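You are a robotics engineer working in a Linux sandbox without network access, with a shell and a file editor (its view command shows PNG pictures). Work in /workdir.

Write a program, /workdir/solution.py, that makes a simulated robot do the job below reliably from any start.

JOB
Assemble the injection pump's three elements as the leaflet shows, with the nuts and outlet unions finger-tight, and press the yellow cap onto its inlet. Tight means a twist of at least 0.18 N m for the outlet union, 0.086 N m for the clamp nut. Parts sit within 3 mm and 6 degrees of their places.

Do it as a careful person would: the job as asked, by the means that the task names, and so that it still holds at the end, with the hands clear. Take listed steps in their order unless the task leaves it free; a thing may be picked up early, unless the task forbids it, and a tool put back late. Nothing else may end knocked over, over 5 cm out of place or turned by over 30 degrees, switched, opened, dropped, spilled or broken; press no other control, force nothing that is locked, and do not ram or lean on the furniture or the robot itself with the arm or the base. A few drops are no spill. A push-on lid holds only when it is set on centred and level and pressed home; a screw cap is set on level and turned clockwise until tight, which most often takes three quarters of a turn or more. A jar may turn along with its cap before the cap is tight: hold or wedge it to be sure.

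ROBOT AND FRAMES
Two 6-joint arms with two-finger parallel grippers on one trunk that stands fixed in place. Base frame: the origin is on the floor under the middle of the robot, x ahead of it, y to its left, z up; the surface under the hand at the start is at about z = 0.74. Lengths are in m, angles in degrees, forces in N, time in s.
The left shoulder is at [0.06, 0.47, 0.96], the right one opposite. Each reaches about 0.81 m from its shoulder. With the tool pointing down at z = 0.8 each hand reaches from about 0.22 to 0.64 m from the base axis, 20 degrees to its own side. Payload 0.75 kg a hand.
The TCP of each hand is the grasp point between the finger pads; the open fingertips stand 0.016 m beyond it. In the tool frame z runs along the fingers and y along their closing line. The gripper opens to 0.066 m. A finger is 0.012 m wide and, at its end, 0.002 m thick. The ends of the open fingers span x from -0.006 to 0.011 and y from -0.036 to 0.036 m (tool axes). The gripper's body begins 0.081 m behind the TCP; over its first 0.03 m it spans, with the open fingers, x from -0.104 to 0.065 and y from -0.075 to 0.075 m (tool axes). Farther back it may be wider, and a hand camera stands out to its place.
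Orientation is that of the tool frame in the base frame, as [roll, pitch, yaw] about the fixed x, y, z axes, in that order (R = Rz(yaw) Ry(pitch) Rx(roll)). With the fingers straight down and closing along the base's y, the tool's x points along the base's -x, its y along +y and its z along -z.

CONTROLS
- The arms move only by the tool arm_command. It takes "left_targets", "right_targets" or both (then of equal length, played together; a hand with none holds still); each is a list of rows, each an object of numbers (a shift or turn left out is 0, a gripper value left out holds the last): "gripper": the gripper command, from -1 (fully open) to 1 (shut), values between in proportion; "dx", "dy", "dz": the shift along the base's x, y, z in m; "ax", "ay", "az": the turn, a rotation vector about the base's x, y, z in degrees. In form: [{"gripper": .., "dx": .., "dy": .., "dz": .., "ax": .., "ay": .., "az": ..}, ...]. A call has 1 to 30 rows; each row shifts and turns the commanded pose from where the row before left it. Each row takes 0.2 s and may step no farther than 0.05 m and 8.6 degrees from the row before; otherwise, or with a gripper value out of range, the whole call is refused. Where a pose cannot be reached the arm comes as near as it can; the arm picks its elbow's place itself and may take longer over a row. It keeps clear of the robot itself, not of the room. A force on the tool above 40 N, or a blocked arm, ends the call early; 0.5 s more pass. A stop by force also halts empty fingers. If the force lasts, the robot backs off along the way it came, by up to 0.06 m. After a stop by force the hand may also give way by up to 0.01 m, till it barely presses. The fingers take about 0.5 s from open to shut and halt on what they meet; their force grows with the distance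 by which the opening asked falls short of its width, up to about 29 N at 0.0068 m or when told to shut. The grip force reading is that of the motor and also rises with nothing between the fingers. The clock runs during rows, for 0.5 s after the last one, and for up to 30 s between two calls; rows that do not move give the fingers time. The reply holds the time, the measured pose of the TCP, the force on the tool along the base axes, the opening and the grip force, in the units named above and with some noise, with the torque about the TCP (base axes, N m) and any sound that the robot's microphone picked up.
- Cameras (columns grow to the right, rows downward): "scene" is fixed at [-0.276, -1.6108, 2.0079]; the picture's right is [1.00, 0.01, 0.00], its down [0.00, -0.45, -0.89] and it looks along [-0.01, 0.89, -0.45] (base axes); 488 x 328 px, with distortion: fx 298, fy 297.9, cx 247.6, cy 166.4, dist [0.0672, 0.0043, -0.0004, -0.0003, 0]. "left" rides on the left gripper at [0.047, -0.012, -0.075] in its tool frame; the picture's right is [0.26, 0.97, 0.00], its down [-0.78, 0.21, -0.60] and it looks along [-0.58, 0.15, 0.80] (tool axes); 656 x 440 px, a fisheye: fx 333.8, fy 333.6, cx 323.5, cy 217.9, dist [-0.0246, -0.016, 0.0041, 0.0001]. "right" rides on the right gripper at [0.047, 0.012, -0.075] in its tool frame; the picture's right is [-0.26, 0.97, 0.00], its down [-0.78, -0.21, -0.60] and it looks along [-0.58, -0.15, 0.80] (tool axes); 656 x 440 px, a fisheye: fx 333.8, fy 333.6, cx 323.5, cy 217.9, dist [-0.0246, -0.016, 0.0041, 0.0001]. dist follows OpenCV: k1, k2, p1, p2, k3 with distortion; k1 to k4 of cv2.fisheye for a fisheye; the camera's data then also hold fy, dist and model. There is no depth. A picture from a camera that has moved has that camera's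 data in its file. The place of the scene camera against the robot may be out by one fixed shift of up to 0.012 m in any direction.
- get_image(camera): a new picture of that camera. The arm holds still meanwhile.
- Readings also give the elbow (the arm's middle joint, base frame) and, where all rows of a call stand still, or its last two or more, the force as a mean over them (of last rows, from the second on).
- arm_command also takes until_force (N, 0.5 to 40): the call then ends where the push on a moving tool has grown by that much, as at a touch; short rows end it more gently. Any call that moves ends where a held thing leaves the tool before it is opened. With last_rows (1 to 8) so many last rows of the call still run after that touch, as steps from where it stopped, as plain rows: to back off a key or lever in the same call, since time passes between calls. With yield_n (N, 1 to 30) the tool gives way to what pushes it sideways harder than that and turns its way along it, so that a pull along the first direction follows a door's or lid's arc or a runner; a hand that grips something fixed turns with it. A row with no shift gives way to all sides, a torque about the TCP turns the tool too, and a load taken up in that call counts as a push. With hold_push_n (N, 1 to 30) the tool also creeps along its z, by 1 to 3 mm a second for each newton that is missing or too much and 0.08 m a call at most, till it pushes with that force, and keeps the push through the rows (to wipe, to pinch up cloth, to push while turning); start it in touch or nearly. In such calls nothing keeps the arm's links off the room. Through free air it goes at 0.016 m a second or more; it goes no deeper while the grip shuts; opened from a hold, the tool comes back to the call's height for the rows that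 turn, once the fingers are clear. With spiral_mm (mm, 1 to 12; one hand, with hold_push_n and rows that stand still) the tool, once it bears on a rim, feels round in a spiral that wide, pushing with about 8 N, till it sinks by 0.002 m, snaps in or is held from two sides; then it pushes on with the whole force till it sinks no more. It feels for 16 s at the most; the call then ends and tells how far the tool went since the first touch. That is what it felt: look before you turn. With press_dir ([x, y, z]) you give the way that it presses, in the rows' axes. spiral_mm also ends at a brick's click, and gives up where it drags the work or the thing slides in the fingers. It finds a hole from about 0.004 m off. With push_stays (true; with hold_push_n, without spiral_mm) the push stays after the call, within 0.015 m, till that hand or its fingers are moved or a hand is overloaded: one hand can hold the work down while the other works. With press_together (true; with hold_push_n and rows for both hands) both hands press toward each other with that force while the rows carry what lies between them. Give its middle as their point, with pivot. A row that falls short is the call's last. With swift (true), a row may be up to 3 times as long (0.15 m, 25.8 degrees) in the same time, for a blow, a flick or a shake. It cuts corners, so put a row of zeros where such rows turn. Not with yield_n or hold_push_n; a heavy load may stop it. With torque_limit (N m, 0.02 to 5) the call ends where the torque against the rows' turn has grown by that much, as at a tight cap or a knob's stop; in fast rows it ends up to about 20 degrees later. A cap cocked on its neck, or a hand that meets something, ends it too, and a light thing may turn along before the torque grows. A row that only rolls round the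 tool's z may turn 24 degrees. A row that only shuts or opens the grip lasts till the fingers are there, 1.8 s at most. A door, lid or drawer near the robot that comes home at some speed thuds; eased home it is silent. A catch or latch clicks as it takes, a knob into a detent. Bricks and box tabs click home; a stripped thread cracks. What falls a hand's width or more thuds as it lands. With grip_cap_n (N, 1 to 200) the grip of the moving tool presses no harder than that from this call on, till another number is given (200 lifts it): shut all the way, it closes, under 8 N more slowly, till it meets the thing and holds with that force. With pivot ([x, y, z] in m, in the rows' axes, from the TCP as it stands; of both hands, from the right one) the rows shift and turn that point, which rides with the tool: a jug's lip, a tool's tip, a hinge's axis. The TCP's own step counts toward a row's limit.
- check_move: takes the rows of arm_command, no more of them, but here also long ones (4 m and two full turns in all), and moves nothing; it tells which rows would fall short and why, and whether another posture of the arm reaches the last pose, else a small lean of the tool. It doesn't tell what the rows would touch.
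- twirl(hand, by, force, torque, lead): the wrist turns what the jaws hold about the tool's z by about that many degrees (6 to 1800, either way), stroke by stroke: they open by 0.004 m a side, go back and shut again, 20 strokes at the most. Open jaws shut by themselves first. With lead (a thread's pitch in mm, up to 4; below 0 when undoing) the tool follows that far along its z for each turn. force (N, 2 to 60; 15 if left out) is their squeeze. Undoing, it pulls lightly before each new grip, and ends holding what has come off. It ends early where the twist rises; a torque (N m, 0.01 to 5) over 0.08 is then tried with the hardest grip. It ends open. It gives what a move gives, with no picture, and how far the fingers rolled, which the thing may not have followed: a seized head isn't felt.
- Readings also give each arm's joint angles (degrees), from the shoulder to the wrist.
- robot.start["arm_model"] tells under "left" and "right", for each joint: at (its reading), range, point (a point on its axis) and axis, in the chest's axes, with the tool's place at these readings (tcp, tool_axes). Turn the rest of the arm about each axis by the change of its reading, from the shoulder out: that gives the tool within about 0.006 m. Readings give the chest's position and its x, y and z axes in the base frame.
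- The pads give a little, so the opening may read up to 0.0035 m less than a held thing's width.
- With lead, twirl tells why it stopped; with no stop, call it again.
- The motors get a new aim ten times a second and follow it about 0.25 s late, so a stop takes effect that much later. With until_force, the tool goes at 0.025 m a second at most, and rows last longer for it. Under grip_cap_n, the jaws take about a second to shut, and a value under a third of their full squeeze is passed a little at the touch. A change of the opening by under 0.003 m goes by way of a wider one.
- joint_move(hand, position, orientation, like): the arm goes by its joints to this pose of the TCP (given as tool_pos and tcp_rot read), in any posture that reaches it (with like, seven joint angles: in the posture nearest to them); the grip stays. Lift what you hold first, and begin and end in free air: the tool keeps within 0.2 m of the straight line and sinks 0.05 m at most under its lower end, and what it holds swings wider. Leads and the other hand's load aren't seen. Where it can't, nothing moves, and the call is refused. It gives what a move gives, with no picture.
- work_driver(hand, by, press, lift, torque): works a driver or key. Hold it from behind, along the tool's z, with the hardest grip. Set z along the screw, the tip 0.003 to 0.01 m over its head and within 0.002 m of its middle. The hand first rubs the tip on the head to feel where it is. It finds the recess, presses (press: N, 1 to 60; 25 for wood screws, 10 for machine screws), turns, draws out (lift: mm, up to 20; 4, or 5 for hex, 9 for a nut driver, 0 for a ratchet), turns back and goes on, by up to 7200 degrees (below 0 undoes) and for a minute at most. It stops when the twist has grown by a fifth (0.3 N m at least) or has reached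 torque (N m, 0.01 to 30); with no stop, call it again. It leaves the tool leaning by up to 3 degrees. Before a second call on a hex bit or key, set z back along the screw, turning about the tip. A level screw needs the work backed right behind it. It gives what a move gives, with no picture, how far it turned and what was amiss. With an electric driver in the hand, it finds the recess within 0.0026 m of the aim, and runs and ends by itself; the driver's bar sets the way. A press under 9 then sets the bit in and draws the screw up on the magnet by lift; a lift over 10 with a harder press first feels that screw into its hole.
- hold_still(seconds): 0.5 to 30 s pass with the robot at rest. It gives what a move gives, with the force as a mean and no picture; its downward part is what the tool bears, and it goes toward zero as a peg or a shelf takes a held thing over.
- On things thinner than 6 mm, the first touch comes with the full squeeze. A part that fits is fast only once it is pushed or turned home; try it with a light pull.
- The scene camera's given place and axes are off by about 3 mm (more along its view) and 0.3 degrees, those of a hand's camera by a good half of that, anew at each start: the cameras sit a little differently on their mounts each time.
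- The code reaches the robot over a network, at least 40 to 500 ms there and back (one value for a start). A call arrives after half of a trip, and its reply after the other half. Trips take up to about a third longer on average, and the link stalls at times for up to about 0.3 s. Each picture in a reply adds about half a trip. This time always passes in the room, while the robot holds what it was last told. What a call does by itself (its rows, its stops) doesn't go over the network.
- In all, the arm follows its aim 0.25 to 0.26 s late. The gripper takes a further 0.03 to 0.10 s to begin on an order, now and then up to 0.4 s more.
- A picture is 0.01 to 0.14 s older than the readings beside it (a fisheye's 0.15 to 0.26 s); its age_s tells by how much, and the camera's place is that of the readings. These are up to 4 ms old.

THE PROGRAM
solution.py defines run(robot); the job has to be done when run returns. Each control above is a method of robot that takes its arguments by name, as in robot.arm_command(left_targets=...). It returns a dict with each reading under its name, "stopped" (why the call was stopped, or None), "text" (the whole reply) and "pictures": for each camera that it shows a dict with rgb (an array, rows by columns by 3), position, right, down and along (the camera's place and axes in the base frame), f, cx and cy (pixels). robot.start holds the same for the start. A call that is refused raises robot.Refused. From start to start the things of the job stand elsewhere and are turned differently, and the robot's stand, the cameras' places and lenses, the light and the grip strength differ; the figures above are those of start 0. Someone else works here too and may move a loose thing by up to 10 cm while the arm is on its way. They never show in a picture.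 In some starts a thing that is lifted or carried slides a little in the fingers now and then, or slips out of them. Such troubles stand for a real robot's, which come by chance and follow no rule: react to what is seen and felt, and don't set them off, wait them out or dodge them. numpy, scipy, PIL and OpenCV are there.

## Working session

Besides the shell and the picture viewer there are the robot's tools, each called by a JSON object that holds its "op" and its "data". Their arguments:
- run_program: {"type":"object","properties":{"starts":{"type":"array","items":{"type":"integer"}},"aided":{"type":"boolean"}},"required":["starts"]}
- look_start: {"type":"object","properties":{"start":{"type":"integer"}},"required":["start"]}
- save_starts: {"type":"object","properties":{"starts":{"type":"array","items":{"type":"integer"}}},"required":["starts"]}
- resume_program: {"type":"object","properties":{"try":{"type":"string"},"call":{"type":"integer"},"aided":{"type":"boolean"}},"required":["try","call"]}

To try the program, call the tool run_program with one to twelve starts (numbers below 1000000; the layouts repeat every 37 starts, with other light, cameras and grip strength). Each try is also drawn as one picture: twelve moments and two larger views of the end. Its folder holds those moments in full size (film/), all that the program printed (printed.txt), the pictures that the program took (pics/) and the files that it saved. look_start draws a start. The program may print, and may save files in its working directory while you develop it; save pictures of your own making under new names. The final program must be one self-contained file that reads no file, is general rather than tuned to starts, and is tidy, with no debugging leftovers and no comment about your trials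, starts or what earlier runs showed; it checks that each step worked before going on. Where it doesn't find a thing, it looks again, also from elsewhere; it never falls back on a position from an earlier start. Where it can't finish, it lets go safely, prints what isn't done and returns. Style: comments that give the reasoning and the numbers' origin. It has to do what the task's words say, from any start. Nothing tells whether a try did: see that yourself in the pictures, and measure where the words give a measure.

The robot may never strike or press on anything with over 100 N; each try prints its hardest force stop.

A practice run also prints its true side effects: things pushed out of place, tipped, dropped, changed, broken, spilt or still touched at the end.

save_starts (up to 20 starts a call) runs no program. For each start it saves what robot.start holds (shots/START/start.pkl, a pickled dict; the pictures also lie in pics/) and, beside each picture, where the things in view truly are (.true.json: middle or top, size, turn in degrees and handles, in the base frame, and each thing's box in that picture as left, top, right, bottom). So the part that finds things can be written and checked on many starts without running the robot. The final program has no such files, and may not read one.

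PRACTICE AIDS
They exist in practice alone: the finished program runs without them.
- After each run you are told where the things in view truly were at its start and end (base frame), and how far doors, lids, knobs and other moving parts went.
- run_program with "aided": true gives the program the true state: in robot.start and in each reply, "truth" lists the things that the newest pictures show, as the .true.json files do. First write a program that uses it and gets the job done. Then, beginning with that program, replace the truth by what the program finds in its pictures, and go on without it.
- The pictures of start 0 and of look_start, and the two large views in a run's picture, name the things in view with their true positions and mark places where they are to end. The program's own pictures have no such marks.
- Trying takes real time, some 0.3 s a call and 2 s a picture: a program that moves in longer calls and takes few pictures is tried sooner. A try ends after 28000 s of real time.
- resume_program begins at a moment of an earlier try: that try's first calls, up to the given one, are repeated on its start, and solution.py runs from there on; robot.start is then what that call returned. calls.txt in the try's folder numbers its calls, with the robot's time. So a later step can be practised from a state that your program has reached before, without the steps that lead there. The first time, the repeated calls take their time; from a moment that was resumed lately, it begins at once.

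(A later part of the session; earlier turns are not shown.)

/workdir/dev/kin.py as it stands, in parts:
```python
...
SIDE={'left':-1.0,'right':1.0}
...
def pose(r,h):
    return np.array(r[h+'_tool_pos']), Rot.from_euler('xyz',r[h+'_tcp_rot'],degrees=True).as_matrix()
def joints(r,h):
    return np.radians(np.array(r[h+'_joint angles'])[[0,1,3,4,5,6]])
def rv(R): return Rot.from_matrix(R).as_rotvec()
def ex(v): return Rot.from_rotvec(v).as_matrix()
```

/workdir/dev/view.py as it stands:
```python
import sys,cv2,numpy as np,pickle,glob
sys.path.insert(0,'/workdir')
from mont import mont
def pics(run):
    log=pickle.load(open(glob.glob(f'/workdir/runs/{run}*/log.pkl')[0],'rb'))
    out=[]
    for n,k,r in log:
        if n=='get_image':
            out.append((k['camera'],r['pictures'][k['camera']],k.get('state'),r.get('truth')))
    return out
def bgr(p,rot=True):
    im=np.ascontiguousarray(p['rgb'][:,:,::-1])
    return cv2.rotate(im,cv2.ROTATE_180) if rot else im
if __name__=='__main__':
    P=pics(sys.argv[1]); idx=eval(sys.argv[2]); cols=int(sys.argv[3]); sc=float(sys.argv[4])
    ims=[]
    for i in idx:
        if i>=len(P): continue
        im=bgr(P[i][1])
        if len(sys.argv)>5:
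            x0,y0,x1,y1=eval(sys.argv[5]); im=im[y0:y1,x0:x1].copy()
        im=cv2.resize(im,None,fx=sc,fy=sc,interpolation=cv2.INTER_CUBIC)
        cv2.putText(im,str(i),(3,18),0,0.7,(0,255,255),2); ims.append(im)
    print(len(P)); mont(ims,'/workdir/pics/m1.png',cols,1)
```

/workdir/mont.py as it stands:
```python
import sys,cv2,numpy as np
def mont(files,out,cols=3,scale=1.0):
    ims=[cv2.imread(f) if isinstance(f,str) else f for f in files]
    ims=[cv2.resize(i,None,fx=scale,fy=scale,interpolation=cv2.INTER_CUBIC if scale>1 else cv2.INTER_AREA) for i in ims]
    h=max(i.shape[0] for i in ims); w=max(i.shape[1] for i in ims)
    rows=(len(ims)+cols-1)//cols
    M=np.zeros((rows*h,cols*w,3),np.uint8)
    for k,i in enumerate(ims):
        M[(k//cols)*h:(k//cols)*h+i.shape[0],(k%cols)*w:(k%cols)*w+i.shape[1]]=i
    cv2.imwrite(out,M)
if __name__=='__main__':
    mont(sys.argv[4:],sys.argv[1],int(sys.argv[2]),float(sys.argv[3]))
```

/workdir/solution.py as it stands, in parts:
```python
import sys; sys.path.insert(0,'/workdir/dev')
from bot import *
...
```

```bash
cd /workdir; cat > dev/cam.py <<'E'
import numpy as np, cv2
from kin import *
K=(333.8,333.6,323.5,217.9); D=(-0.0246,-0.016,0.0041,0.0001)
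def proj(X):
    x,y,z=X[...,0],X[...,1],X[...,2]
    r=np.hypot(x,y)+1e-12; t=np.arctan2(r,z); t2=t*t
    s=t*(1+t2*(D[0]+t2*(D[1]+t2*(D[2]+t2*D[3]))))/r
    return np.stack([K[0]*x*s+K[2],K[1]*y*s+K[3]],-1)
def unproj(u):
    u=np.asarray(u,float)
    x=(u[...,0]-K[2])/K[0]; y=(u[...,1]-K[3])/K[1]; d=np.hypot(x,y)+1e-12; t=d.copy()
    for i in range(8):
        t2=t*t; t=d/(1+t2*(D[0]+t2*(D[1]+t2*(D[2]+t2*D[3]))))
    s=np.sin(t)/d
    return np.stack([x*s,y*s,np.cos(t)],-1)
def campose(p):
    R=np.array([p['right'],p['down'],p['along']]).T
    U,_,V=np.linalg.svd(R)
    return np.array(p['position'],float),U@V
def ortho(img,C,R,x0,x1,y0,y1,res,z=0.74,mask=None):
    xs=np.arange(x1,x0,-res); ys=np.arange(y1,y0,-res)
    X=np.stack(list(np.meshgrid(xs,ys,indexing='ij'))+[np.full((len(xs),len(ys)),z)],-1)
    Xc=(X-C)@R
    u=proj(Xc).astype(np.float32); u[Xc[...,2]<0.2*np.linalg.norm(Xc,axis=-1)]=-10
    o=cv2.remap(img,u[...,0],u[...,1],cv2.INTER_LINEAR)
    if mask is None: return o
    return o,cv2.remap(mask,u[...,0],u[...,1],cv2.INTER_NEAREST)
E
cat > dev/sfm.py <<'E'
import sys; sys.path.insert(0,'/workdir/dev')
from cam import *
from view import pics
import pickle, scipy.sparse as sp, scipy.sparse.linalg as spl
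def masks(P):
    M={}
    for h in SIDE:
        A=np.array([p['rgb'].max(2) for c,p,s,t in P if c==h and s[h+'_grip_width']>0.06])
        m=(np.percentile(A,80,axis=0)>112).astype(np.uint8)
        m=cv2.morphologyEx(m,cv2.MORPH_OPEN,np.ones((5,5)))
        M[h]=cv2.erode(m,np.ones((9,9)))*255
    return M
def feats(P,M):
    sift=cv2.SIFT_create(3000,contrastThreshold=0.008,enable_precise_upscale=True); F=[]
    for c,p,s,t in P:
        g=cv2.cvtColor(p['rgb'],cv2.COLOR_RGB2GRAY); g=cv2.GaussianBlur(g,(0,0),0.6)
        k,d=sift.detectAndCompute(g,M[c])
        d=np.sqrt(d/(d.sum(1,keepdims=True)+1e-6)).astype(np.float32)
        F.append((np.array([x.pt for x in k]),d,np.array([x.size for x in k])))
    return F
def match(F,T,tol):
    pairs={}
    B=[unproj(f[0]) for f in F]
    for i in range(len(F)):
        for j in range(i):
            S=F[i][1]@F[j][1].T
            t=T[i][0]-T[j][0]; 
            if np.linalg.norm(t)<0.01: continue
            a=B[i]@T[i][1].T; b=B[j]@T[j][1].T
            n=np.cross(t,a); n/=np.linalg.norm(n,axis=1,keepdims=True)
            S=np.where(np.abs(n@b.T)<max(tol,0.05),S,0)
            j1=S.argmax(1); s1=S.max(1); mutual=S.argmax(0)[j1]==np.arange(len(j1))
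            S[np.arange(len(j1)),j1]=0; s2=S.max(1)
            ok=mutual&(np.sqrt(np.maximum(2-2*s1,0))<0.8*np.sqrt(2-2*s2))&(s1>0.88)
            ii=np.nonzero(ok)[0]; jj=j1[ok]
            if tol<0.05:
                g=np.abs((n[ii]*b[jj]).sum(1))<tol; ii,jj=ii[g],jj[g]
                if len(ii)>=4: pairs[i,j]=(ii,jj)
                continue
            g=(B[i][ii,2]>0.4)&(B[j][jj,2]>0.4); ii,jj=ii[g],jj[g]
            if len(ii)<14: continue
            E,inl=cv2.findEssentialMat(B[i][ii,:2]/B[i][ii,2:],B[j][jj,:2]/B[j][jj,2:],np.eye(3),cv2.RANSAC,0.999,0.004)
            if inl is None: continue
            inl=inl.ravel()>0
            if inl.sum()>=14 and inl.mean()>0.3: pairs[i,j]=(ii[inl],jj[inl])
    return pairs
def tracks(pairs,F):
    par={}
    def f(a):
        while par.setdefault(a,a)!=a: par[a]=par[par[a]]; a=par[a]
        return a
    for (i,j),(ii,jj) in pairs.items():
        for a,b in zip(ii,jj): par[f((i,a))]=f((j,b))
    G={}
    for a in list(par): G.setdefault(f(a),[]).append(a)
    out=[]
    for g in G.values():
        c=[a[0] for a in g]; g=[a for a in g if c.count(a[0])==1]
        if len(g)>=2: out.append([(i,F[i][0][a],F[i][2][a]) for i,a in g])
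    return out
def tri(obs,T):
    A=np.zeros((3,3)); b=np.zeros(3)
    for o in obs:
        d=T[o[0]][1]@unproj(o[1]); Q=np.eye(3)-np.outer(d,d); A+=Q; b+=Q@T[o[0]][0]
    return np.linalg.solve(A+1e-9*np.eye(3),b)
def ba(tr,T,T0,its=25,s0=20,s1=0.7,wp=1/0.02,wr=1/0.1,fixed=None):
    T=[(c.copy(),R.copy()) for c,R in T]
    X=np.array([tri(t,T) for t in tr])
    good=[all(((X[k]-T[o[0]][0])@T[o[0]][1])[2]>0.03 for o in t) and np.linalg.norm(X[k]-[0.6,0,0.8])<1.5 for k,t in enumerate(tr)]
    tr=[t for t,g in zip(tr,good) if g]; X=X[good]
    ci=np.array([o[0] for t in tr for o in t]); pi=np.array([k for k,t in enumerate(tr) for o in t]); U=np.array([o[1] for t in tr for o in t]); sz=np.array([o[2] for t in tr for o in t])
    sg=np.maximum(1,sz/4)
    n=len(T); m=len(X)
    for it in range(its):
        s=max(s1,s0*0.7**it)
        C=np.array([t[0] for t in T])[ci]; R=np.array([t[1] for t in T])[ci]
        d=X[pi]-C; Xc=np.einsum('ni,nij->nj',d,R); u=proj(Xc); e=(U-u)/sg[:,None]
        Jp=np.stack([(proj(Xc+1e-6*np.eye(3)[k])-u)/1e-6 for k in range(3)],-1)/sg[:,None,None]
        JX=Jp@R.transpose(0,2,1); Jw=np.cross(JX,d[:,None,:]); 
        w=1/np.sqrt(1+(e**2).sum(1)/s**2)/max(s,0.5)
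        J=np.concatenate([-JX,Jw,JX],-1)*w[:,None,None]
        cols=np.concatenate([ci[:,None]*6+np.arange(6),6*n+pi[:,None]*3+np.arange(3)],1)
        J=sp.csr_matrix((J.ravel(),(np.repeat(np.arange(2*len(ci)),9),np.repeat(cols,2,0).ravel())),shape=(2*len(ci),6*n+3*m))
        H=(J.T@J).tocsr(); g=J.T@(e*w[:,None]).ravel()
        W=np.tile([wp]*3+[wr]*3,n)**2
        A=H[:6*n,:6*n].toarray()+np.diag(W); ga=g[:6*n]+W*np.concatenate([np.r_[T0[i][0]-T[i][0],rv(T0[i][1]@T[i][1].T)] for i in range(n)])
        V=np.zeros((m,3,3)); np.add.at(V,pi,(JX*w[:,None,None]).transpose(0,2,1)@(JX*w[:,None,None])); V+=np.eye(3)*400
        Vi=sp.block_diag(list(np.linalg.inv(V))).tocsr(); Bm=H[:6*n,6*n:]
        S=A-(Bm@Vi@Bm.T).toarray()
        dc=np.linalg.solve(S,ga-Bm@(Vi@g[6*n:])); dx=Vi@(g[6*n:]-Bm.T@dc)
        X+=dx.reshape(-1,3)
        T=[(T[i][0]+dc[6*i:6*i+3],ex(dc[6*i+3:6*i+6])@T[i][1]) for i in range(n)]
    en=np.linalg.norm(e,axis=1)
    cnt=np.bincount(ci[en<1.5],minlength=n)
    print('med',np.median(en),'inl',(en<1.5).mean(),len(en),cnt)
    return T,X,tr,cnt,(ci,pi,U,en,sg)
if __name__=='__main__':
    P=sum([pics(r) for r in sys.argv[2:]],[]); P=[p for p in P if p[2][p[0]+'_grip_width']>0.06 and p[1]['along'][2]<-0.05]
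    M=masks(P); cv2.imwrite('/workdir/pics/mask.png',np.hstack([M['left'],M['right']]))
    F=feats(P,M); print([len(f[0]) for f in F])
    T0=[campose(p[1]) for p in P]
    pairs=match(F,T0,0.2); print(len(pairs))
    T,X,tr,cnt,o=ba(tracks(pairs,F),T0,T0)
    for tol in (0.01,0.004):
        pairs=match(F,T,tol); print(len(pairs))
        T,X,tr,cnt,o=ba([t for t in tracks(pairs,F) if len(t)>2],T,T0,s0=4,its=14)
    pickle.dump((P,M,T0,T,X,tr,cnt,o),open(f'/workdir/dev/sfm{sys.argv[1]}.pkl','wb'))
E
time python3 dev/sfm.py 0 004 005_start0
```

```text
[1361, 1408, 1255, 1125, 994, 1277, 1031, 770, 1465, 1464, 1741, 775, 955, 799, 1028, 625, 1051, 1030, 1088, 585, 995, 751, 883, 1052, 1045, 678, 388, 272, 803, 1191, 1306, 1328, 1095, 1297, 1159, 1355, 956, 1302, 1113, 1325, 735, 805, 662, 1081, 832, 769, 792, 1437, 639, 890, 1145, 738, 746, 832, 984, 1268, 1161, 1059, 1136, 682, 1363, 1630, 1451, 1320, 1406, 1454, 1658, 1323, 1546, 1443, 1291, 1266, 775, 729, 1103]
2163
med 0.2995395824228543 inl 0.7935446827707829 24383 [342 414 366 350 300 340 223 173 365 383 416 217 239 220 245 137 257 221
 272 115 207 182 208 311 326 107  43  13 237 367 365 359 259 290 213 283
 125 422 242 287 165 190 110 273 250 217 193 349 129 158 180 123 151 125
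 158 255 315 290 167 178 280 440 393 264 364 430 446 294 317 381 297 350
 200 171 305]
2525
med 0.37794638585069107 inl 0.7646484970428632 16401 [228 262 244 230 201 219 157 124 231 287 293 133 162 153 161  82 138 157
 155  72 129 115 127 191 191  79  24   3 152 244 240 227 163 177 135 163
  69 273 184 174  94 128  74 182 166 146 137 265  81  99 112  86  91  82
 103 176 194 173 108 114 177 321 280 144 214 281 279 174 236 252 190 216
 100 109 208]
2435
med 0.33122226749001066 inl 0.8224450944885546 21537 [325 376 344 311 262 326 204 162 373 416 437 193 230 213 225 113 217 212
 246 110 210 144 171 269 273 110  25   2 223 370 362 366 218 275 179 261
 108 384 258 243 118 170  84 268 203 169 161 389  93 119 148 104 109 105
 153 249 257 224 146 135 240 440 407 209 309 407 406 267 360 374 279 311
 142 136 276]
real	5m10.245s
user	8m30.828s
sys	0m7.979s
```

```bash
cd /workdir; cat > dev/gauge.py <<'E'
import sys; sys.path.insert(0,'/workdir/dev')
from sfm import *
from scipy.optimize import least_squares
np.set_printoptions(suppress=True,precision=2,linewidth=200)
tag=sys.argv[1]
P,M,T0,T,X,tr,cnt,o=pickle.load(open(f'/workdir/dev/sfm{tag}.pkl','rb'))
obs=[]
for i,(c,p,s,t) in enumerate(P):
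    if cnt[i]<60: continue
    for th in t['things'] if isinstance(t,dict) else t:
        if 'box' in th and th['name'] in('valve seat','clamp nut','dust cap','delivery spring'):
            b=th['box']; obs.append((i,th['name'],np.array(th['centre']),np.array([b[0]+b[2],b[1]+b[3]])/2))
print(len(obs),P[0][3].keys() if isinstance(P[0][3],dict) else P[0][3][:1])
def tf(x,T): 
    R=ex(x[3:6]); c=np.array([0.55,0,0.8])
    return [((1+x[6])*R@(C-c)+c+x[:3],R@Q) for C,Q in T]
def res(x):
    T1=tf(x,T)
    return np.concatenate([proj((c-T1[i][0])@T1[i][1])+x[7:9]-u for i,n,c,u in obs])
r=least_squares(res,np.zeros(9),loss='cauchy',f_scale=1.5,x_scale=[.001]*7+[1,1]); print(r.x*1000,np.median(np.abs(r.fun)))
T1=tf(r.x,T); X1=(1+r.x[6])*(X-[0.55,0,0.8])@ex(r.x[3:6]).T+[0.55,0,0.8]+r.x[:3]
tb=X1[(np.abs(X1[:,2]-0.74)<0.004)&(np.abs(X1[:,1])<0.5)&(X1[:,0]<0.8)]
A=np.c_[tb[:,0]-0.55,tb[:,1],np.ones(len(tb))]; print('table',len(tb),least_squares(lambda a:A@a-tb[:,2],[0,0,0.74],loss='cauchy',f_scale=0.0005).x*1000)
pickle.dump((T1,X1),open(f'/workdir/dev/pose{tag}.pkl','wb'))
for i,(c,p,s,t) in enumerate(P):
    pt,Rt=pose(s,c); dR=T1[i][1]@T0[i][1].T
    tcp=T1[i][0]+dR@(pt-T0[i][0])
    q=ik(c,pt,Rt,joints(s,c))
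    print(i,c[0],cnt[i],np.degrees(q).round(0),'tcp',(tcp-pt)*1000,'rot',np.degrees(rv(dR)),'tool',np.degrees(Rt.T@rv(dR)))
E
python3 dev/gauge.py 0; (OMP_NUM_THREADS=1 nohup python3 dev/sfm.py 1 005_start1 > dev/sfm1.log 2>&1 &)
```

```text
0 [{'name': 'flanged barrel', 'centre': [0.65, 0.363, 0.776], 'size': [0.032, 0.057, 0.06], 'yaw': -90.0, 'tilt': 0, 'foot_top_z': [0.746, 0.806]}]Traceback (most recent call last):
  File "/workdir/dev/gauge.py", line 20, in <module>
    r=least_squares(res,np.zeros(9),loss='cauchy',f_scale=1.5,x_scale=[.001]*7+[1,1]); print(r.x*1000,np.median(np.abs(r.fun)))
    return func(*args, **kwargs)
    vector_fun = VectorFunction(
        fun_wrapped,
    ...<6 lines>...
        workers=workers
    )
    self._update_fun()
    ~~~~~~~~~~~~~~~~^^
    self.f = self.fun_wrapped(xp_copy(self.x))
             ~~~~~~~~~~~~~~~~^^^^^^^^^^^^^^^^^
    return np.atleast_1d(self.fun(x))
                         ~~~~~~~~^^^
    return self.f(x, *self.args, **self.kwargs)
           ~~~~~~^^^^^^^^^^^^^^^^^^^^^^^^^^^^^^
  File "/workdir/dev/gauge.py", line 19, in res
    return np.concatenate([proj((c-T1[i][0])@T1[i][1])+x[7:9]-u for i,n,c,u in obs])
           ~~~~~~~~~~~~~~^^^^^^^^^^^^^^^^^^^^^^^^^^^^^^^^^^^^^^^^^^^^^^^^^^^^^^^^^^^
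ValueError: need at least one array to concatenate
```

```bash
cd /workdir; cat > dev/gauge.py <<'E'
import sys; sys.path.insert(0,'/workdir/dev')
from sfm import *
from scipy.optimize import least_squares
np.set_printoptions(suppress=True,precision=1,linewidth=200)
tag=sys.argv[1]
P,M,T0,T,X,tr,cnt,o=pickle.load(open(f'/workdir/dev/sfm{tag}.pkl','rb'))
tb=X[(np.abs(X[:,2]-0.74)<0.03)&(np.abs(X[:,1])<0.6)&(X[:,0]<0.75)&(np.abs(X[:,1])>0.14)]
A=np.c_[tb[:,0]-0.55,tb[:,1],np.ones(len(tb))]
rng=np.random.default_rng(0); best=max((np.linalg.lstsq(A[i],tb[i,2],rcond=None)[0] for i in rng.integers(len(tb),size=(2000,3))),key=lambda a:(np.abs(A@a-tb[:,2])<0.001).sum())
a=least_squares(lambda a:A@a-tb[:,2],best,loss='cauchy',f_scale=0.0005).x; print('table',len(tb),a*1000,(np.abs(A@a-tb[:,2])<0.001).sum())
R=ex([-a[1],a[0],0]); c=np.array([0.55,0,a[2]]); c1=np.array([0.55,0,0.74])
T1=[(R@(C-c)+c1,R@Q) for C,Q in T]; X1=(X-c)@R.T+c1
pickle.dump((T1,X1),open(f'/workdir/dev/pose{tag}.pkl','wb'))
for i,(c,p,s,t) in enumerate(P):
    pt,Rt=pose(s,c); dR=T1[i][1]@T0[i][1].T
    tcp=T1[i][0]+dR@(pt-T0[i][0])
    q=ik(c,pt,Rt,joints(s,c))
    if i%2==0: print(i,c[0],cnt[i],np.degrees(q).round(0),'tcp',(tcp-pt)*1000,'rot',np.degrees(rv(dR)),'tool',np.degrees(Rt.T@rv(dR)))
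for z,name in ((0.75,'m1'),):
    S=[]
    for i,(c,p,s,t) in enumerate(P):
        if cnt[i]<60 or T1[i][0][2]<0.98: continue
        im,m=ortho(p['rgb'][:,:,::-1].copy(),*T1[i],0.3,0.78,-0.52,0.55,0.0007,z,M[c])
        S.append(np.where(m[...,None]>0,im.astype(np.float32),np.nan).astype(np.float16))
    im=np.nan_to_num(np.concatenate([np.nanmedian(np.array([s[k:k+100] for s in S],np.float32),0) for k in range(0,len(S[0]),100)])).astype(np.uint8)
    th={tuple(x['centre']) for p in P for x in p[3]}
    for c in th: cv2.circle(im,(int((0.55-c[1])/0.0007),int((0.78-c[0])/0.0007)),2,(0,0,255),-1)
    cv2.imwrite(f'/workdir/pics/{name}.png',im)
E
python3 dev/gauge.py 0 2>/dev/null
```

```text
table 659 [ 48.1 -17.6 755.6] 114
0 l 325 [35. 42. 47. -2. 58.  6.] tcp [  4.7  -4.7 -24.9] rot [ 2.7  2.  -0.5] tool [-0.9  3.1  1.1]
2 l 344 [38. 48. 37. -0. 75.  3.] tcp [  5.5  -3.7 -20.2] rot [ 2.5  2.  -0.2] tool [-0.8  3.1  0.5]
4 l 262 [46. 49. 41. -0. 81.  6.] tcp [  6.8  -3.5 -13.2] rot [ 2.   1.7 -0.5] tool [-0.3  2.6  0.5]
6 l 204 [ 29.  30.  76.   7.  67. -33.] tcp [  3.2  -5.7 -17. ] rot [ 2.7  2.4 -1.6] tool [1.  3.6 1.3]
8 r 373 [39. 47. 43. -2. 56.  5.] tcp [  7.1   6.6 -15. ] rot [4.5 3.6 0.7] tool [-5.2  0.3  2.6]
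10 r 437 [44. 49. 40. -0. 77.  4.] tcp [  4.3   8.3 -11.3] rot [4.8 4.2 0.7] tool [-6.3  0.1  0.8]
12 l 230 [21. 32. 69.  1. 89. -0.] tcp [  3.3  -7.7 -15.3] rot [ 3.   3.  -1.2] tool [-2.   3.9  0.9]
14 l 225 [35. 48. 34.  1. 98. -0.] tcp [  7.1  -5.  -17.9] rot [2.6 2.2 0. ] tool [-0.9  3.3 -0.1]
16 l 217 [ 24.  20. 123.   6.   8.  -6.] tcp [ -8.2 -18.1 -10.2] rot [ 1.8  3.2 -3.4] tool [1.3 3.7 3.1]
18 l 246 [  26.   21.  133. -176.   16.  176.] tcp [-10.2 -23.   -9.4] rot [ 1.2  3.1 -3.7] tool [2.6 3.3 2.7]
20 l 210 [ 36.  34.  91. -28.  52.  50.] tcp [ -1.8 -14.4  -9.7] rot [ 2.1  2.5 -2.5] tool [-1.   1.8  3.5]
22 l 171 [ 24.  41.  77. -34.  47.  55.] tcp [ -6.  -14.9 -18.1] rot [ 2.8  2.9 -2.2] tool [-1.6  1.9  3.9]
24 l 273 [ 16.  32. 103. -52.   4.  54.] tcp [-10.6 -19.9 -20.7] rot [ 2.5  3.3 -3. ] tool [0.8 3.6 3.4]
26 l 25 [ 16.  44.  79. -33.  64.  64.] tcp [ -5.4 -16.8 -13.1] rot [ 3.1  3.7 -2.3] tool [-3.5  0.2  4.1]
28 l 223 [ 17.  16. 113. -35.  25.  35.] tcp [ -2.7 -17.7 -14.4] rot [ 2.6  3.3 -2.8] tool [-0.1  3.1  4.1]
30 l 362 [ 48.  44.  57. -36.  66.  64.] tcp [  3.7 -10.4 -12.4] rot [ 2.1  1.6 -1.1] tool [-1.1  1.2  2.4]
32 l 218 [ 37.  34.  80.   9.  25. -16.] tcp [ -2.   -9.3 -20. ] rot [ 2.3  2.  -2. ] tool [1.3 3.  1.7]
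34 l 179 [ 52.  52.  51. -45.  44.  65.] tcp [  0.7  -9.2 -13.9] rot [ 1.9  1.5 -1.1] tool [-0.2  1.8  1.9]
36 l 108 [45. 45. 65.  0. 20.  3.] tcp [ -2.9  -8.  -18.6] rot [ 2.1  1.7 -1.8] tool [1.  2.8 1.4]
38 l 258 [ 52.  29.  94. -42.  37.  64.] tcp [  1.6 -13.9  -7.3] rot [ 1.4  1.8 -2.4] tool [0.9 1.9 2.5]
40 l 118 [ 62.  40.  79. -35.  42.  54.] tcp [  1.7 -11.3  -1.7] rot [ 0.9  1.5 -2.1] tool [1.2 1.5 2. ]
42 l 84 [ 57.  34. 112. -89.  26. 118.] tcp [ -8.  -20.   -2.2] rot [ 0.5  2.4 -3.5] tool [2.6 2.2 2.5]
44 r 203 [ 29.  29.  64.   1. 102.   0.] tcp [ 15.1  14.3 -15.9] rot [4.9 3.2 0.5] tool [-5.6  0.5 -2. ]
46 r 161 [43. 26. 82.  1. 74. 29.] tcp [ 9.2 11.8 -6.4] rot [ 4.7  4.1 -0.2] tool [-5.5  2.9  0.1]
48 r 93 [28. 36. 83.  1. 62. -1.] tcp [  4.4  13.  -10.7] rot [ 4.1  2.8 -0.8] tool [-5.   0.5  0.7]
50 r 148 [  18.   27.  119.   88.   27. -121.] tcp [  7.1  -7.8 -11.4] rot [-1.2  3.5 -3.6] tool [0.6 2.7 4.3]
52 r 109 [  7.  24. 116.  31.  43. -58.] tcp [11.5  5.4 -5.2] rot [ 1.1  1.4 -2.6] tool [-1.1 -0.5  2.9]
54 r 153 [   6.   23.  115.   72.   28. -102.] tcp [  8.8  -4.5 -13.4] rot [-0.6  2.8 -3.6] tool [1.1 2.2 3.9]
56 r 257 [ 11.  48.  56.  21.  75. -36.] tcp [  7.6  11.7 -16.3] rot [ 3.5  1.6 -1.3] tool [-3.3 -1.6  1.6]
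58 r 146 [  5.  67.  25.  36.  94. -89.] tcp [  7.6   9.7 -12.2] rot [ 3.3  0.3 -1.5] tool [ 0.8 -3.5  0.8]
60 r 240 [ -1.  34.  76.  30.  77. -86.] tcp [ 15.7  10.2 -15.4] rot [ 2.6  1.1 -1.7] tool [-0.8 -2.7  1.9]
62 r 407 [ 29.  42.  56.  26.  62. -43.] tcp [ 10.6   5.6 -11.7] rot [ 4.1  2.8 -1.2] tool [-3.2 -2.7  2.9]
64 r 309 [ 40.  37.  70. -17.  38.  30.] tcp [  4.9   7.8 -14.3] rot [4.3 3.9 0.6] tool [-4.6  2.1  2.9]
66 r 406 [ 37.  51.  47.  32.  43. -46.] tcp [  9.   -1.6 -10.5] rot [ 3.7  3.3 -1.8] tool [-1.7 -2.1  4.5]
68 r 360 [43. 45. 61. -5. 28.  5.] tcp [  4.7   2.3 -10.6] rot [ 4.3  3.7 -0. ] tool [-3.9 -0.   4.1]
70 r 279 [ 36.  29.  89.  33.  40. -50.] tcp [ 8.9  0.3 -8.7] rot [ 2.7  3.4 -2.3] tool [-2.4 -1.4  4. ]
72 r 142 [ 46.  38.  78.  28.  45. -44.] tcp [ 8.7  2.4 -0.2] rot [ 3.7  3.5 -2. ] tool [-3.  -2.9  3.6]
74 r 276 [39. 33. 59. 20. 95.  7.] tcp [13.9 10.5 -5. ] rot [ 4.9  3.9 -0.5] tool [-6.3  0.6 -0.3]
```

View /workdir/pics/m1.png

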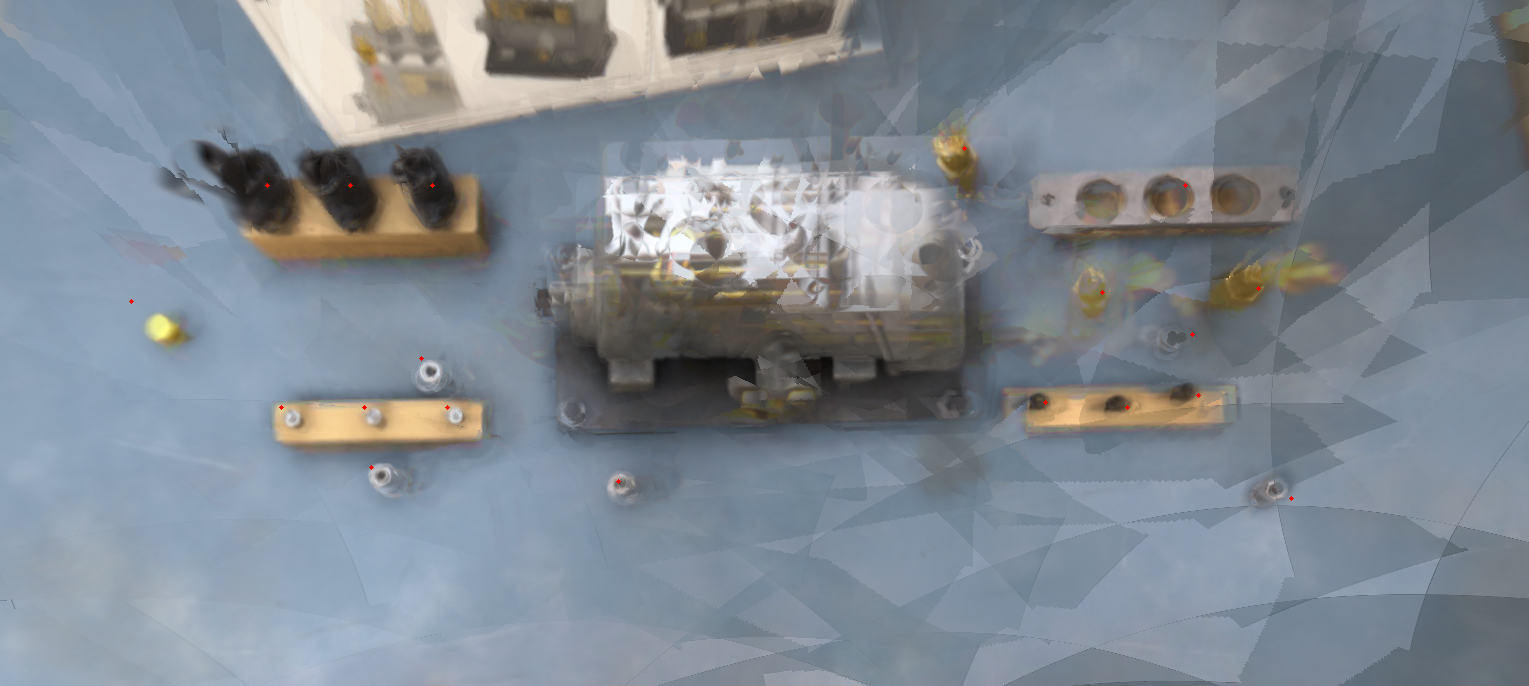

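```bash
cd /workdir; cat > dev/gauge2.py <<'E'
import sys; sys.path.insert(0,'/workdir/dev')
from sfm import *
from scipy.optimize import least_squares
np.set_printoptions(suppress=True,precision=1,linewidth=200)
tag=sys.argv[1]
P,M,T0,T,X,tr,cnt,o=pickle.load(open(f'/workdir/dev/sfm{tag}.pkl','rb'))
th={tuple(x['centre']):x for p in P for x in p[3] if x['name'] in('valve seat','clamp nut','dust cap','outlet union')}
blobs=[]
for c,p,s,t in P:
    f=cv2.GaussianBlur(p['rgb'].astype(np.float32),(0,0),1)+4
    b=np.log(f[...,2]/f[...,0]); tb=np.percentile(b[M[c]>0],85)
    m=((b<0.6*tb)|(M[c]==0)).astype(np.uint8); m=cv2.morphologyEx(m,cv2.MORPH_CLOSE,np.ones((3,3)))
    n,lab,st,ce=cv2.connectedComponentsWithStats(m)
    blobs.append([(st[k,:2]+(st[k,2:4]-1)/2,st[k,4]) for k in range(1,n) if 60<st[k,4]<6000 and tb>0.2])
def tf(x,T): 
    R=ex(x[3:6]); c=np.array([0.55,0,0.8])
    return [((1+x[6])*R@(C-c)+c+x[:3],R@Q) for C,Q in T]
x=np.zeros(7)
for tol in (0.03,0.015,0.008,0.005):
    T1=tf(x,T); obs=[]
    for i in range(len(P)):
        if cnt[i]<60: continue
        for c,t in th.items():
            Xc=(np.array(c)-T1[i][0])@T1[i][1]; d=np.linalg.norm(Xc); u=proj(Xc)
            a=t['size'][0]*max(t['size'][2],t['size'][0])*(333/d)**2
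            cand=[(np.linalg.norm(b[0]-u)*d/333,b[0]) for b in blobs[i] if 0.4*a<b[1]<1.4*a]
            if cand and min(k[0] for k in cand)<tol and d<0.35: obs.append((i,np.array(c),min(cand,key=lambda k:k[0])[1],d))
    def res(x):
        T1=tf(x,T)
        return np.concatenate([(proj((c-T1[i][0])@T1[i][1])-u)*d/333 for i,c,u,d in obs])
    r=least_squares(res,x,loss='cauchy',f_scale=tol/5,x_scale=[.001]*7); x=r.x; print(len(obs),x*1000,np.median(np.abs(r.fun))*1000)
T1=tf(x,T); X1=(1+x[6])*(X-[0.55,0,0.8])@ex(x[3:6]).T+[0.55,0,0.8]+x[:3]
pickle.dump((T1,X1),open(f'/workdir/dev/pose{tag}.pkl','wb'))
for i,(c,p,s,t) in enumerate(P):
    pt,Rt=pose(s,c); dR=T1[i][1]@T0[i][1].T
    tcp=T1[i][0]+dR@(pt-T0[i][0])
    q=ik(c,pt,Rt,joints(s,c))
    if i%3==0: print(i,c[0],cnt[i],np.degrees(q).round(0),'tcp',(tcp-pt)*1000,'rot',np.degrees(rv(dR)),'dq',np.degrees(np.linalg.lstsq(jac(c,q),np.r_[tcp-pt,rv(dR)],rcond=None)[0]))
E
python3 dev/gauge2.py 0; cat dev/sfm1.log
```

```text
38 [  2.7  -3.1   2.5  17.  -10.  -22.5  27.5] 0.5067340852591472
34 [  2.9  -3.2   1.9  18.7 -12.2 -21.5  27.4] 0.4433147215720044
35 [  2.7  -3.2   1.7  19.1 -19.6 -20.9  27.6] 0.3399833271662381
31 [  2.7  -3.2   1.5  19.5 -24.2 -20.7  27.8] 0.26350467234226926
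0 l 325 [35. 42. 47. -2. 58.  6.] tcp [-5.7 -4.9  1.6] rot [ 2.8 -2.1 -1.6] dq [ 1.5 -0.8  1.3 -3.5 -0.6 -0.1]
3 l 311 [43. 48. 39. -0. 74.  3.] tcp [-4.4 -3.   2.9] rot [ 2.3 -2.4 -1.5] dq [ 1.5 -0.6  0.5 -3.3 -0.1 -0.2]
6 l 204 [ 29.  30.  76.   7.  67. -33.] tcp [-2.4 -0.5  1.5] rot [ 2.8 -1.7 -2.7] dq [ 1.4 -0.4  0.1 -3.4  0.2 -0.4]
9 r 416 [43. 49. 38. -1. 63.  3.] tcp [-7.2  1.7  9.3] rot [ 4.7 -0.3 -0.3] dq [-0.3 -5.9 10.4  3.2 -7.9  0.2]
12 l 230 [21. 32. 69.  1. 89. -0.] tcp [-1.4 -1.   4.4] rot [ 3.2 -1.2 -2.3] dq [ 1.6 -0.4 -0.3 -3.5  0.6 -0. ]
15 l 113 [23. 29. 96.  1. 56. -1.] tcp [-2.4 -2.3  3.5] rot [ 2.5 -1.1 -3.7] dq [ 1.7 -0.6  0.2 -3.4  0.4 -0.1]
18 l 246 [  26.   21.  133. -176.   16.  176.] tcp [ -9.2 -14.7   0.5] rot [ 1.4 -1.  -4.9] dq [ 2.  -0.2  0.7 -2.3  0.8 -1. ]
21 l 144 [ 24.  46.  60. -22.  73.  37.] tcp [-1.6 -7.2  6.9] rot [ 3.  -1.2 -2.7] dq [ 1.8 -0.5  0.4 -3.4  0.3 -0. ]
24 l 273 [ 16.  32. 103. -52.   4.  54.] tcp [ -5.9 -14.2   0.9] rot [ 2.7 -0.9 -4.1] dq [  1.8  -0.4   0.8 -11.7  -0.1   8.1]
27 l 2 [ 19.  37. 109. -79.  38. 126.] tcp [16.8 -7.1 10. ] rot [ 2.6  0.1 -4.6] dq [ 0.3  0.2 -2.5 -0.8  0.3 -5.3]
30 l 362 [ 48.  44.  57. -36.  66.  64.] tcp [ -4.9 -10.9   7.9] rot [ 2.2 -2.5 -2.2] dq [ 1.9  0.1 -0.4 -3.4  0.5  0.1]
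33 l 275 [ 50.  46.  57. -37.  50.  57.] tcp [ -7.4 -11.3   6.4] rot [ 2.1 -2.6 -2.3] dq [ 1.8 -0.1 -0.1 -3.5  0.2  0.3]
36 l 108 [45. 45. 65.  0. 20.  3.] tcp [-11.6  -9.4   0.7] rot [ 2.3 -2.4 -2.9] dq [ 1.6 -0.4  0.8 -3.2 -0.4 -0.4]
39 l 243 [ 63.  36.  88. -59.  47.  99.] tcp [ -8.5 -15.5   7.5] rot [ 1.1 -2.6 -3.5] dq [ 2.   0.2 -0.6 -3.1  0.4 -0. ]
42 l 84 [ 57.  34. 112. -89.  26. 118.] tcp [-11.1 -15.8   3.6] rot [ 0.7 -1.8 -4.7] dq [ 2.2 -0.1  0.2 -4.1  0.2  1.1]
45 r 169 [21. 32. 69.  1. 88. -0.] tcp [-5.  6.  2.] rot [ 4.5 -1.8 -1. ] dq [-0.6 -3.2  4.7  3.6 -4.8 -0.4]
48 r 93 [28. 36. 83.  1. 62. -1.] tcp [-4.9  5.3  3.9] rot [ 4.3 -1.4 -1.9] dq [-0.5 -2.7  4.1  3.6 -4.7 -0.4]
51 r 104 [  29.   26.  124.  174.   11. -176.] tcp [-16.3 -13.9  -5.4] rot [-0.4  3.3 -3.2] dq [-0.1 -1.6  3.   4.9 -1.7 -1.6]
54 r 153 [   6.   23.  115.   72.   28. -102.] tcp [ -3.4 -17.    2.4] rot [-0.3 -1.3 -4.8] dq [-1.1 -2.2  3.8  6.  -3.6 -4. ]
57 r 224 [ 11.  48.  57.  24.  65. -41.] tcp [-1.3 -3.5  8. ] rot [ 3.4 -2.6 -2.5] dq [-1.1 -4.   7.3  4.  -6.2 -2.2]
60 r 240 [ -1.  34.  76.  30.  77. -86.] tcp [ 0.2 -4.7  5.3] rot [ 2.8 -3.1 -2.9] dq [-1.6 -2.8  4.7  3.6 -4.4 -2.3]
63 r 209 [ 26.  65.  14.  38.  91. -70.] tcp [ 4.3 -0.  16. ] rot [ 4.6 -1.6 -2. ] dq [ -1.  -37.6  74.3   2.7 -32.6 -23.5]
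66 r 406 [ 37.  51.  47.  32.  43. -46.] tcp [-0.7 -6.9 12.6] rot [ 3.9 -0.9 -2.9] dq [-0.5 -5.   9.1  5.1 -7.1 -3. ]
69 r 374 [ 36.  56.  27.  18.  88. -23.] tcp [-6.   1.6 11.6] rot [ 5.1 -1.1 -1.2] dq [ -0.6 -11.6  21.5   3.5 -13.4  -3.2]
72 r 142 [ 46.  38.  78.  28.  45. -44.] tcp [-0.4  0.7 10.2] rot [ 3.9 -0.7 -3.1] dq [-0.2 -2.7  4.4  4.2 -5.1 -1.3]
```

```bash
cd /workdir; cat dev/sfm1.log; cat > dev/kfit.py <<'E'
import sys; sys.path.insert(0,'/workdir/dev')
from sfm import *
from scipy.optimize import least_squares
np.set_printoptions(suppress=True,precision=2,linewidth=200)
tag=sys.argv[1]
P,M,T0,T,X,tr,cnt,o=pickle.load(open(f'/workdir/dev/sfm{tag}.pkl','rb'))
T1,X1=pickle.load(open(f'/workdir/dev/pose{tag}.pkl','rb'))
def grav(h,q):
    p,R,ax,pt=fk(h,q,True)
    com=[(pt[1]+pt[2])/2,(pt[2]+pt[3])/2,pt[3]+0.07*R[:,2]-0.01*R[:,0]]; m=[0.8,0.7,1.0]; first=[1,2,5]
    return np.array([sum(m[k]*np.cross(com[k]-pt[j],[0,0,-9.81])@ax[j] for k in range(3) if first[k]>=j) for j in range(6)])
D=[]
for i,(c,p,s,t) in enumerate(P):
    if cnt[i]<60: continue
    pt,Rt=pose(s,c); q=ik(c,pt,Rt,joints(s,c)); 
    D.append((i,c,q,pt,Rt,grav(c,q)))
def res(x,mode):
    out=[]; g=x[:7]; R=ex(g[3:6]); c0=np.array([0.55,0,0.8])
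    for i,h,q,pt,Rt,tau in D:
        a=x[7:].reshape(2,-1)[int(h=='right')]
        dq=a[:6]+a[6:12]*tau*mode[0]+a[18:24]*np.tanh(tau/0.05)*mode[1]*np.array([0,0,0,1,1,1])
        p1,R1=fk(h,q+dq)
        C=p1+R1@(Rt.T@(T0[i][0]-pt)+a[12:15]); Q=R1@ex(a[15:18])@Rt.T@T0[i][1]
        C=ex(a[27:30]*mode[2])@(C-SH[h])+SH[h]+a[24:27]*mode[2]; Q=ex(a[27:30]*mode[2])@Q
        Cm=(1+g[6])*R@(T1[i][0]-c0)+c0+g[:3]; Qm=R@T1[i][1]
        out.append(np.r_[(Cm-C)/0.001,rv(Qm@Q.T)/0.004])
    return np.r_[np.ravel(out),x/np.r_[[0.01]*7,np.tile([0.1]*6+[0.05]*6+[0.003]*3+[0.005]*3+[0.02]*6+[0.01]*6,2)]]
for mode in ([0,0,0],[1,0,0],[1,1,0],[1,1,1]):
    r=least_squares(res,np.zeros(67),args=(mode,),loss='soft_l1',x_scale=0.01,max_nfev=12); e=r.fun[:6*len(D)].reshape(-1,6)*([1]*3+[0.229]*3)
    print(mode,'gauge',r.x[:7]*1000,'rms',np.sqrt((e**2).mean(0)))
    for a in r.x[7:].reshape(2,-1): print('  off',np.degrees(a[:6]),'flex',np.degrees(a[6:12]),'cam',a[12:15]*1000,np.degrees(a[15:18]),'\n      lash',np.degrees(a[18:24]),'base',a[24:27]*1000,np.degrees(a[27:30]))
    if mode==[1,1,0] and len(sys.argv)>2:
        for d,k in zip(D,e): print(d[0],d[1][0],k,d[5])
E
time python3 dev/kfit.py 0
```

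```text
[0, 0, 0] gauge [ 7.78  8.26  3.44 -0.85 -9.36 10.98  0.24] rms [1.07 0.58 0.95 0.14 0.2  0.08]
  off [ 0.62 -0.08 -0.5  -3.66  0.09 -0.4 ] flex [ 0. -0. -0.  0.  0. -0.] cam [ 3.34 -0.53 -2.93] [ 0.07 -0.05  0.  ] 
      lash [-0.  0.  0. -0.  0.  0.] base [-0. -0.  0.] [0. 0. 0.]
  off [-0.38 -0.71  0.11  3.23 -3.18 -0.71] flex [-0. -0. -0. -0. -0. -0.] cam [ 1.88  2.39 -0.64] [-0.04  0.06 -0.07] 
      lash [0. 0. 0. 0. 0. 0.] base [0. 0. 0.] [0. 0. 0.]
[1, 0, 0] gauge [ 8.03  8.24  3.6   0.09 -9.91 10.92  0.25] rms [1.07 0.74 0.94 0.29 0.26 0.21]
  off [ 0.64 -0.05 -0.46 -3.8   0.17 -0.25] flex [ 0.    0.   -0.04  0.02  0.08  0.  ] cam [ 3.34 -0.33 -3.14] [ 0.1  -0.04  0.1 ] 
      lash [ 0. -0. -0.  0.  0.  0.] base [0. 0. 0.] [0. 0. 0.]
  off [-0.52 -0.42 -0.27  3.68 -3.85 -0.71] flex [-0.   -0.06  0.17 -0.37  0.07 -0.  ] cam [2.64 2.72 0.11] [-0.01  0.49 -0.56] 
      lash [0. 0. 0. 0. 0. 0.] base [0. 0. 0.] [0. 0. 0.]
[1, 1, 0] gauge [ 8.08  8.54  2.68  0.68 -9.02 11.28  0.57] rms [1.1  0.71 0.89 0.25 0.24 0.19]
  off [ 0.62 -0.05 -0.37 -3.88  0.19 -0.24] flex [ 0.    0.01 -0.05 -0.01  0.05 -0.  ] cam [ 3.09 -0.57 -2.89] [ 0.18 -0.12  0.1 ] 
      lash [-0.    0.   -0.    0.19 -0.02  0.01] base [ 0.  0. -0.] [ 0. -0.  0.]
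  off [-0.53 -0.48 -0.23  3.64 -3.78 -0.65] flex [ 0.   -0.04  0.18 -0.2  -0.06 -0.01] cam [2.02 2.82 0.29] [-0.04  0.36 -0.47] 
      lash [-0.    0.   -0.    0.07  0.02 -0.18] base [0. 0. 0.] [0. 0. 0.]
[1, 1, 1] gauge [ 4.7   4.86  0.48 -0.75 -4.77  8.94  0.36] rms [1.05 0.68 0.87 0.25 0.25 0.19]
  off [ 0.39 -0.24 -0.33 -3.86  0.2  -0.26] flex [ 0.    0.01 -0.05 -0.05  0.04  0.  ] cam [ 2.93 -0.3  -3.2 ] [ 0.21 -0.06  0.11] 
      lash [-0.   -0.    0.    0.17 -0.02  0.05] base [-1.85 -2.89 -1.65] [-0.01  0.3  -0.32]
  off [-0.36 -0.33 -0.21  3.63 -3.88 -0.71] flex [-0.   -0.05  0.24 -0.13  0.03 -0.01] cam [2.52 3.1  0.72] [-0.04  0.33 -0.44] 
      lash [ 0.    0.   -0.    0.11  0.04 -0.17] base [-2.77 -1.85  1.16] [ 0.09  0.03 -0.31]
real	1m17.829s
user	1m18.672s
sys	0m0.291s
```

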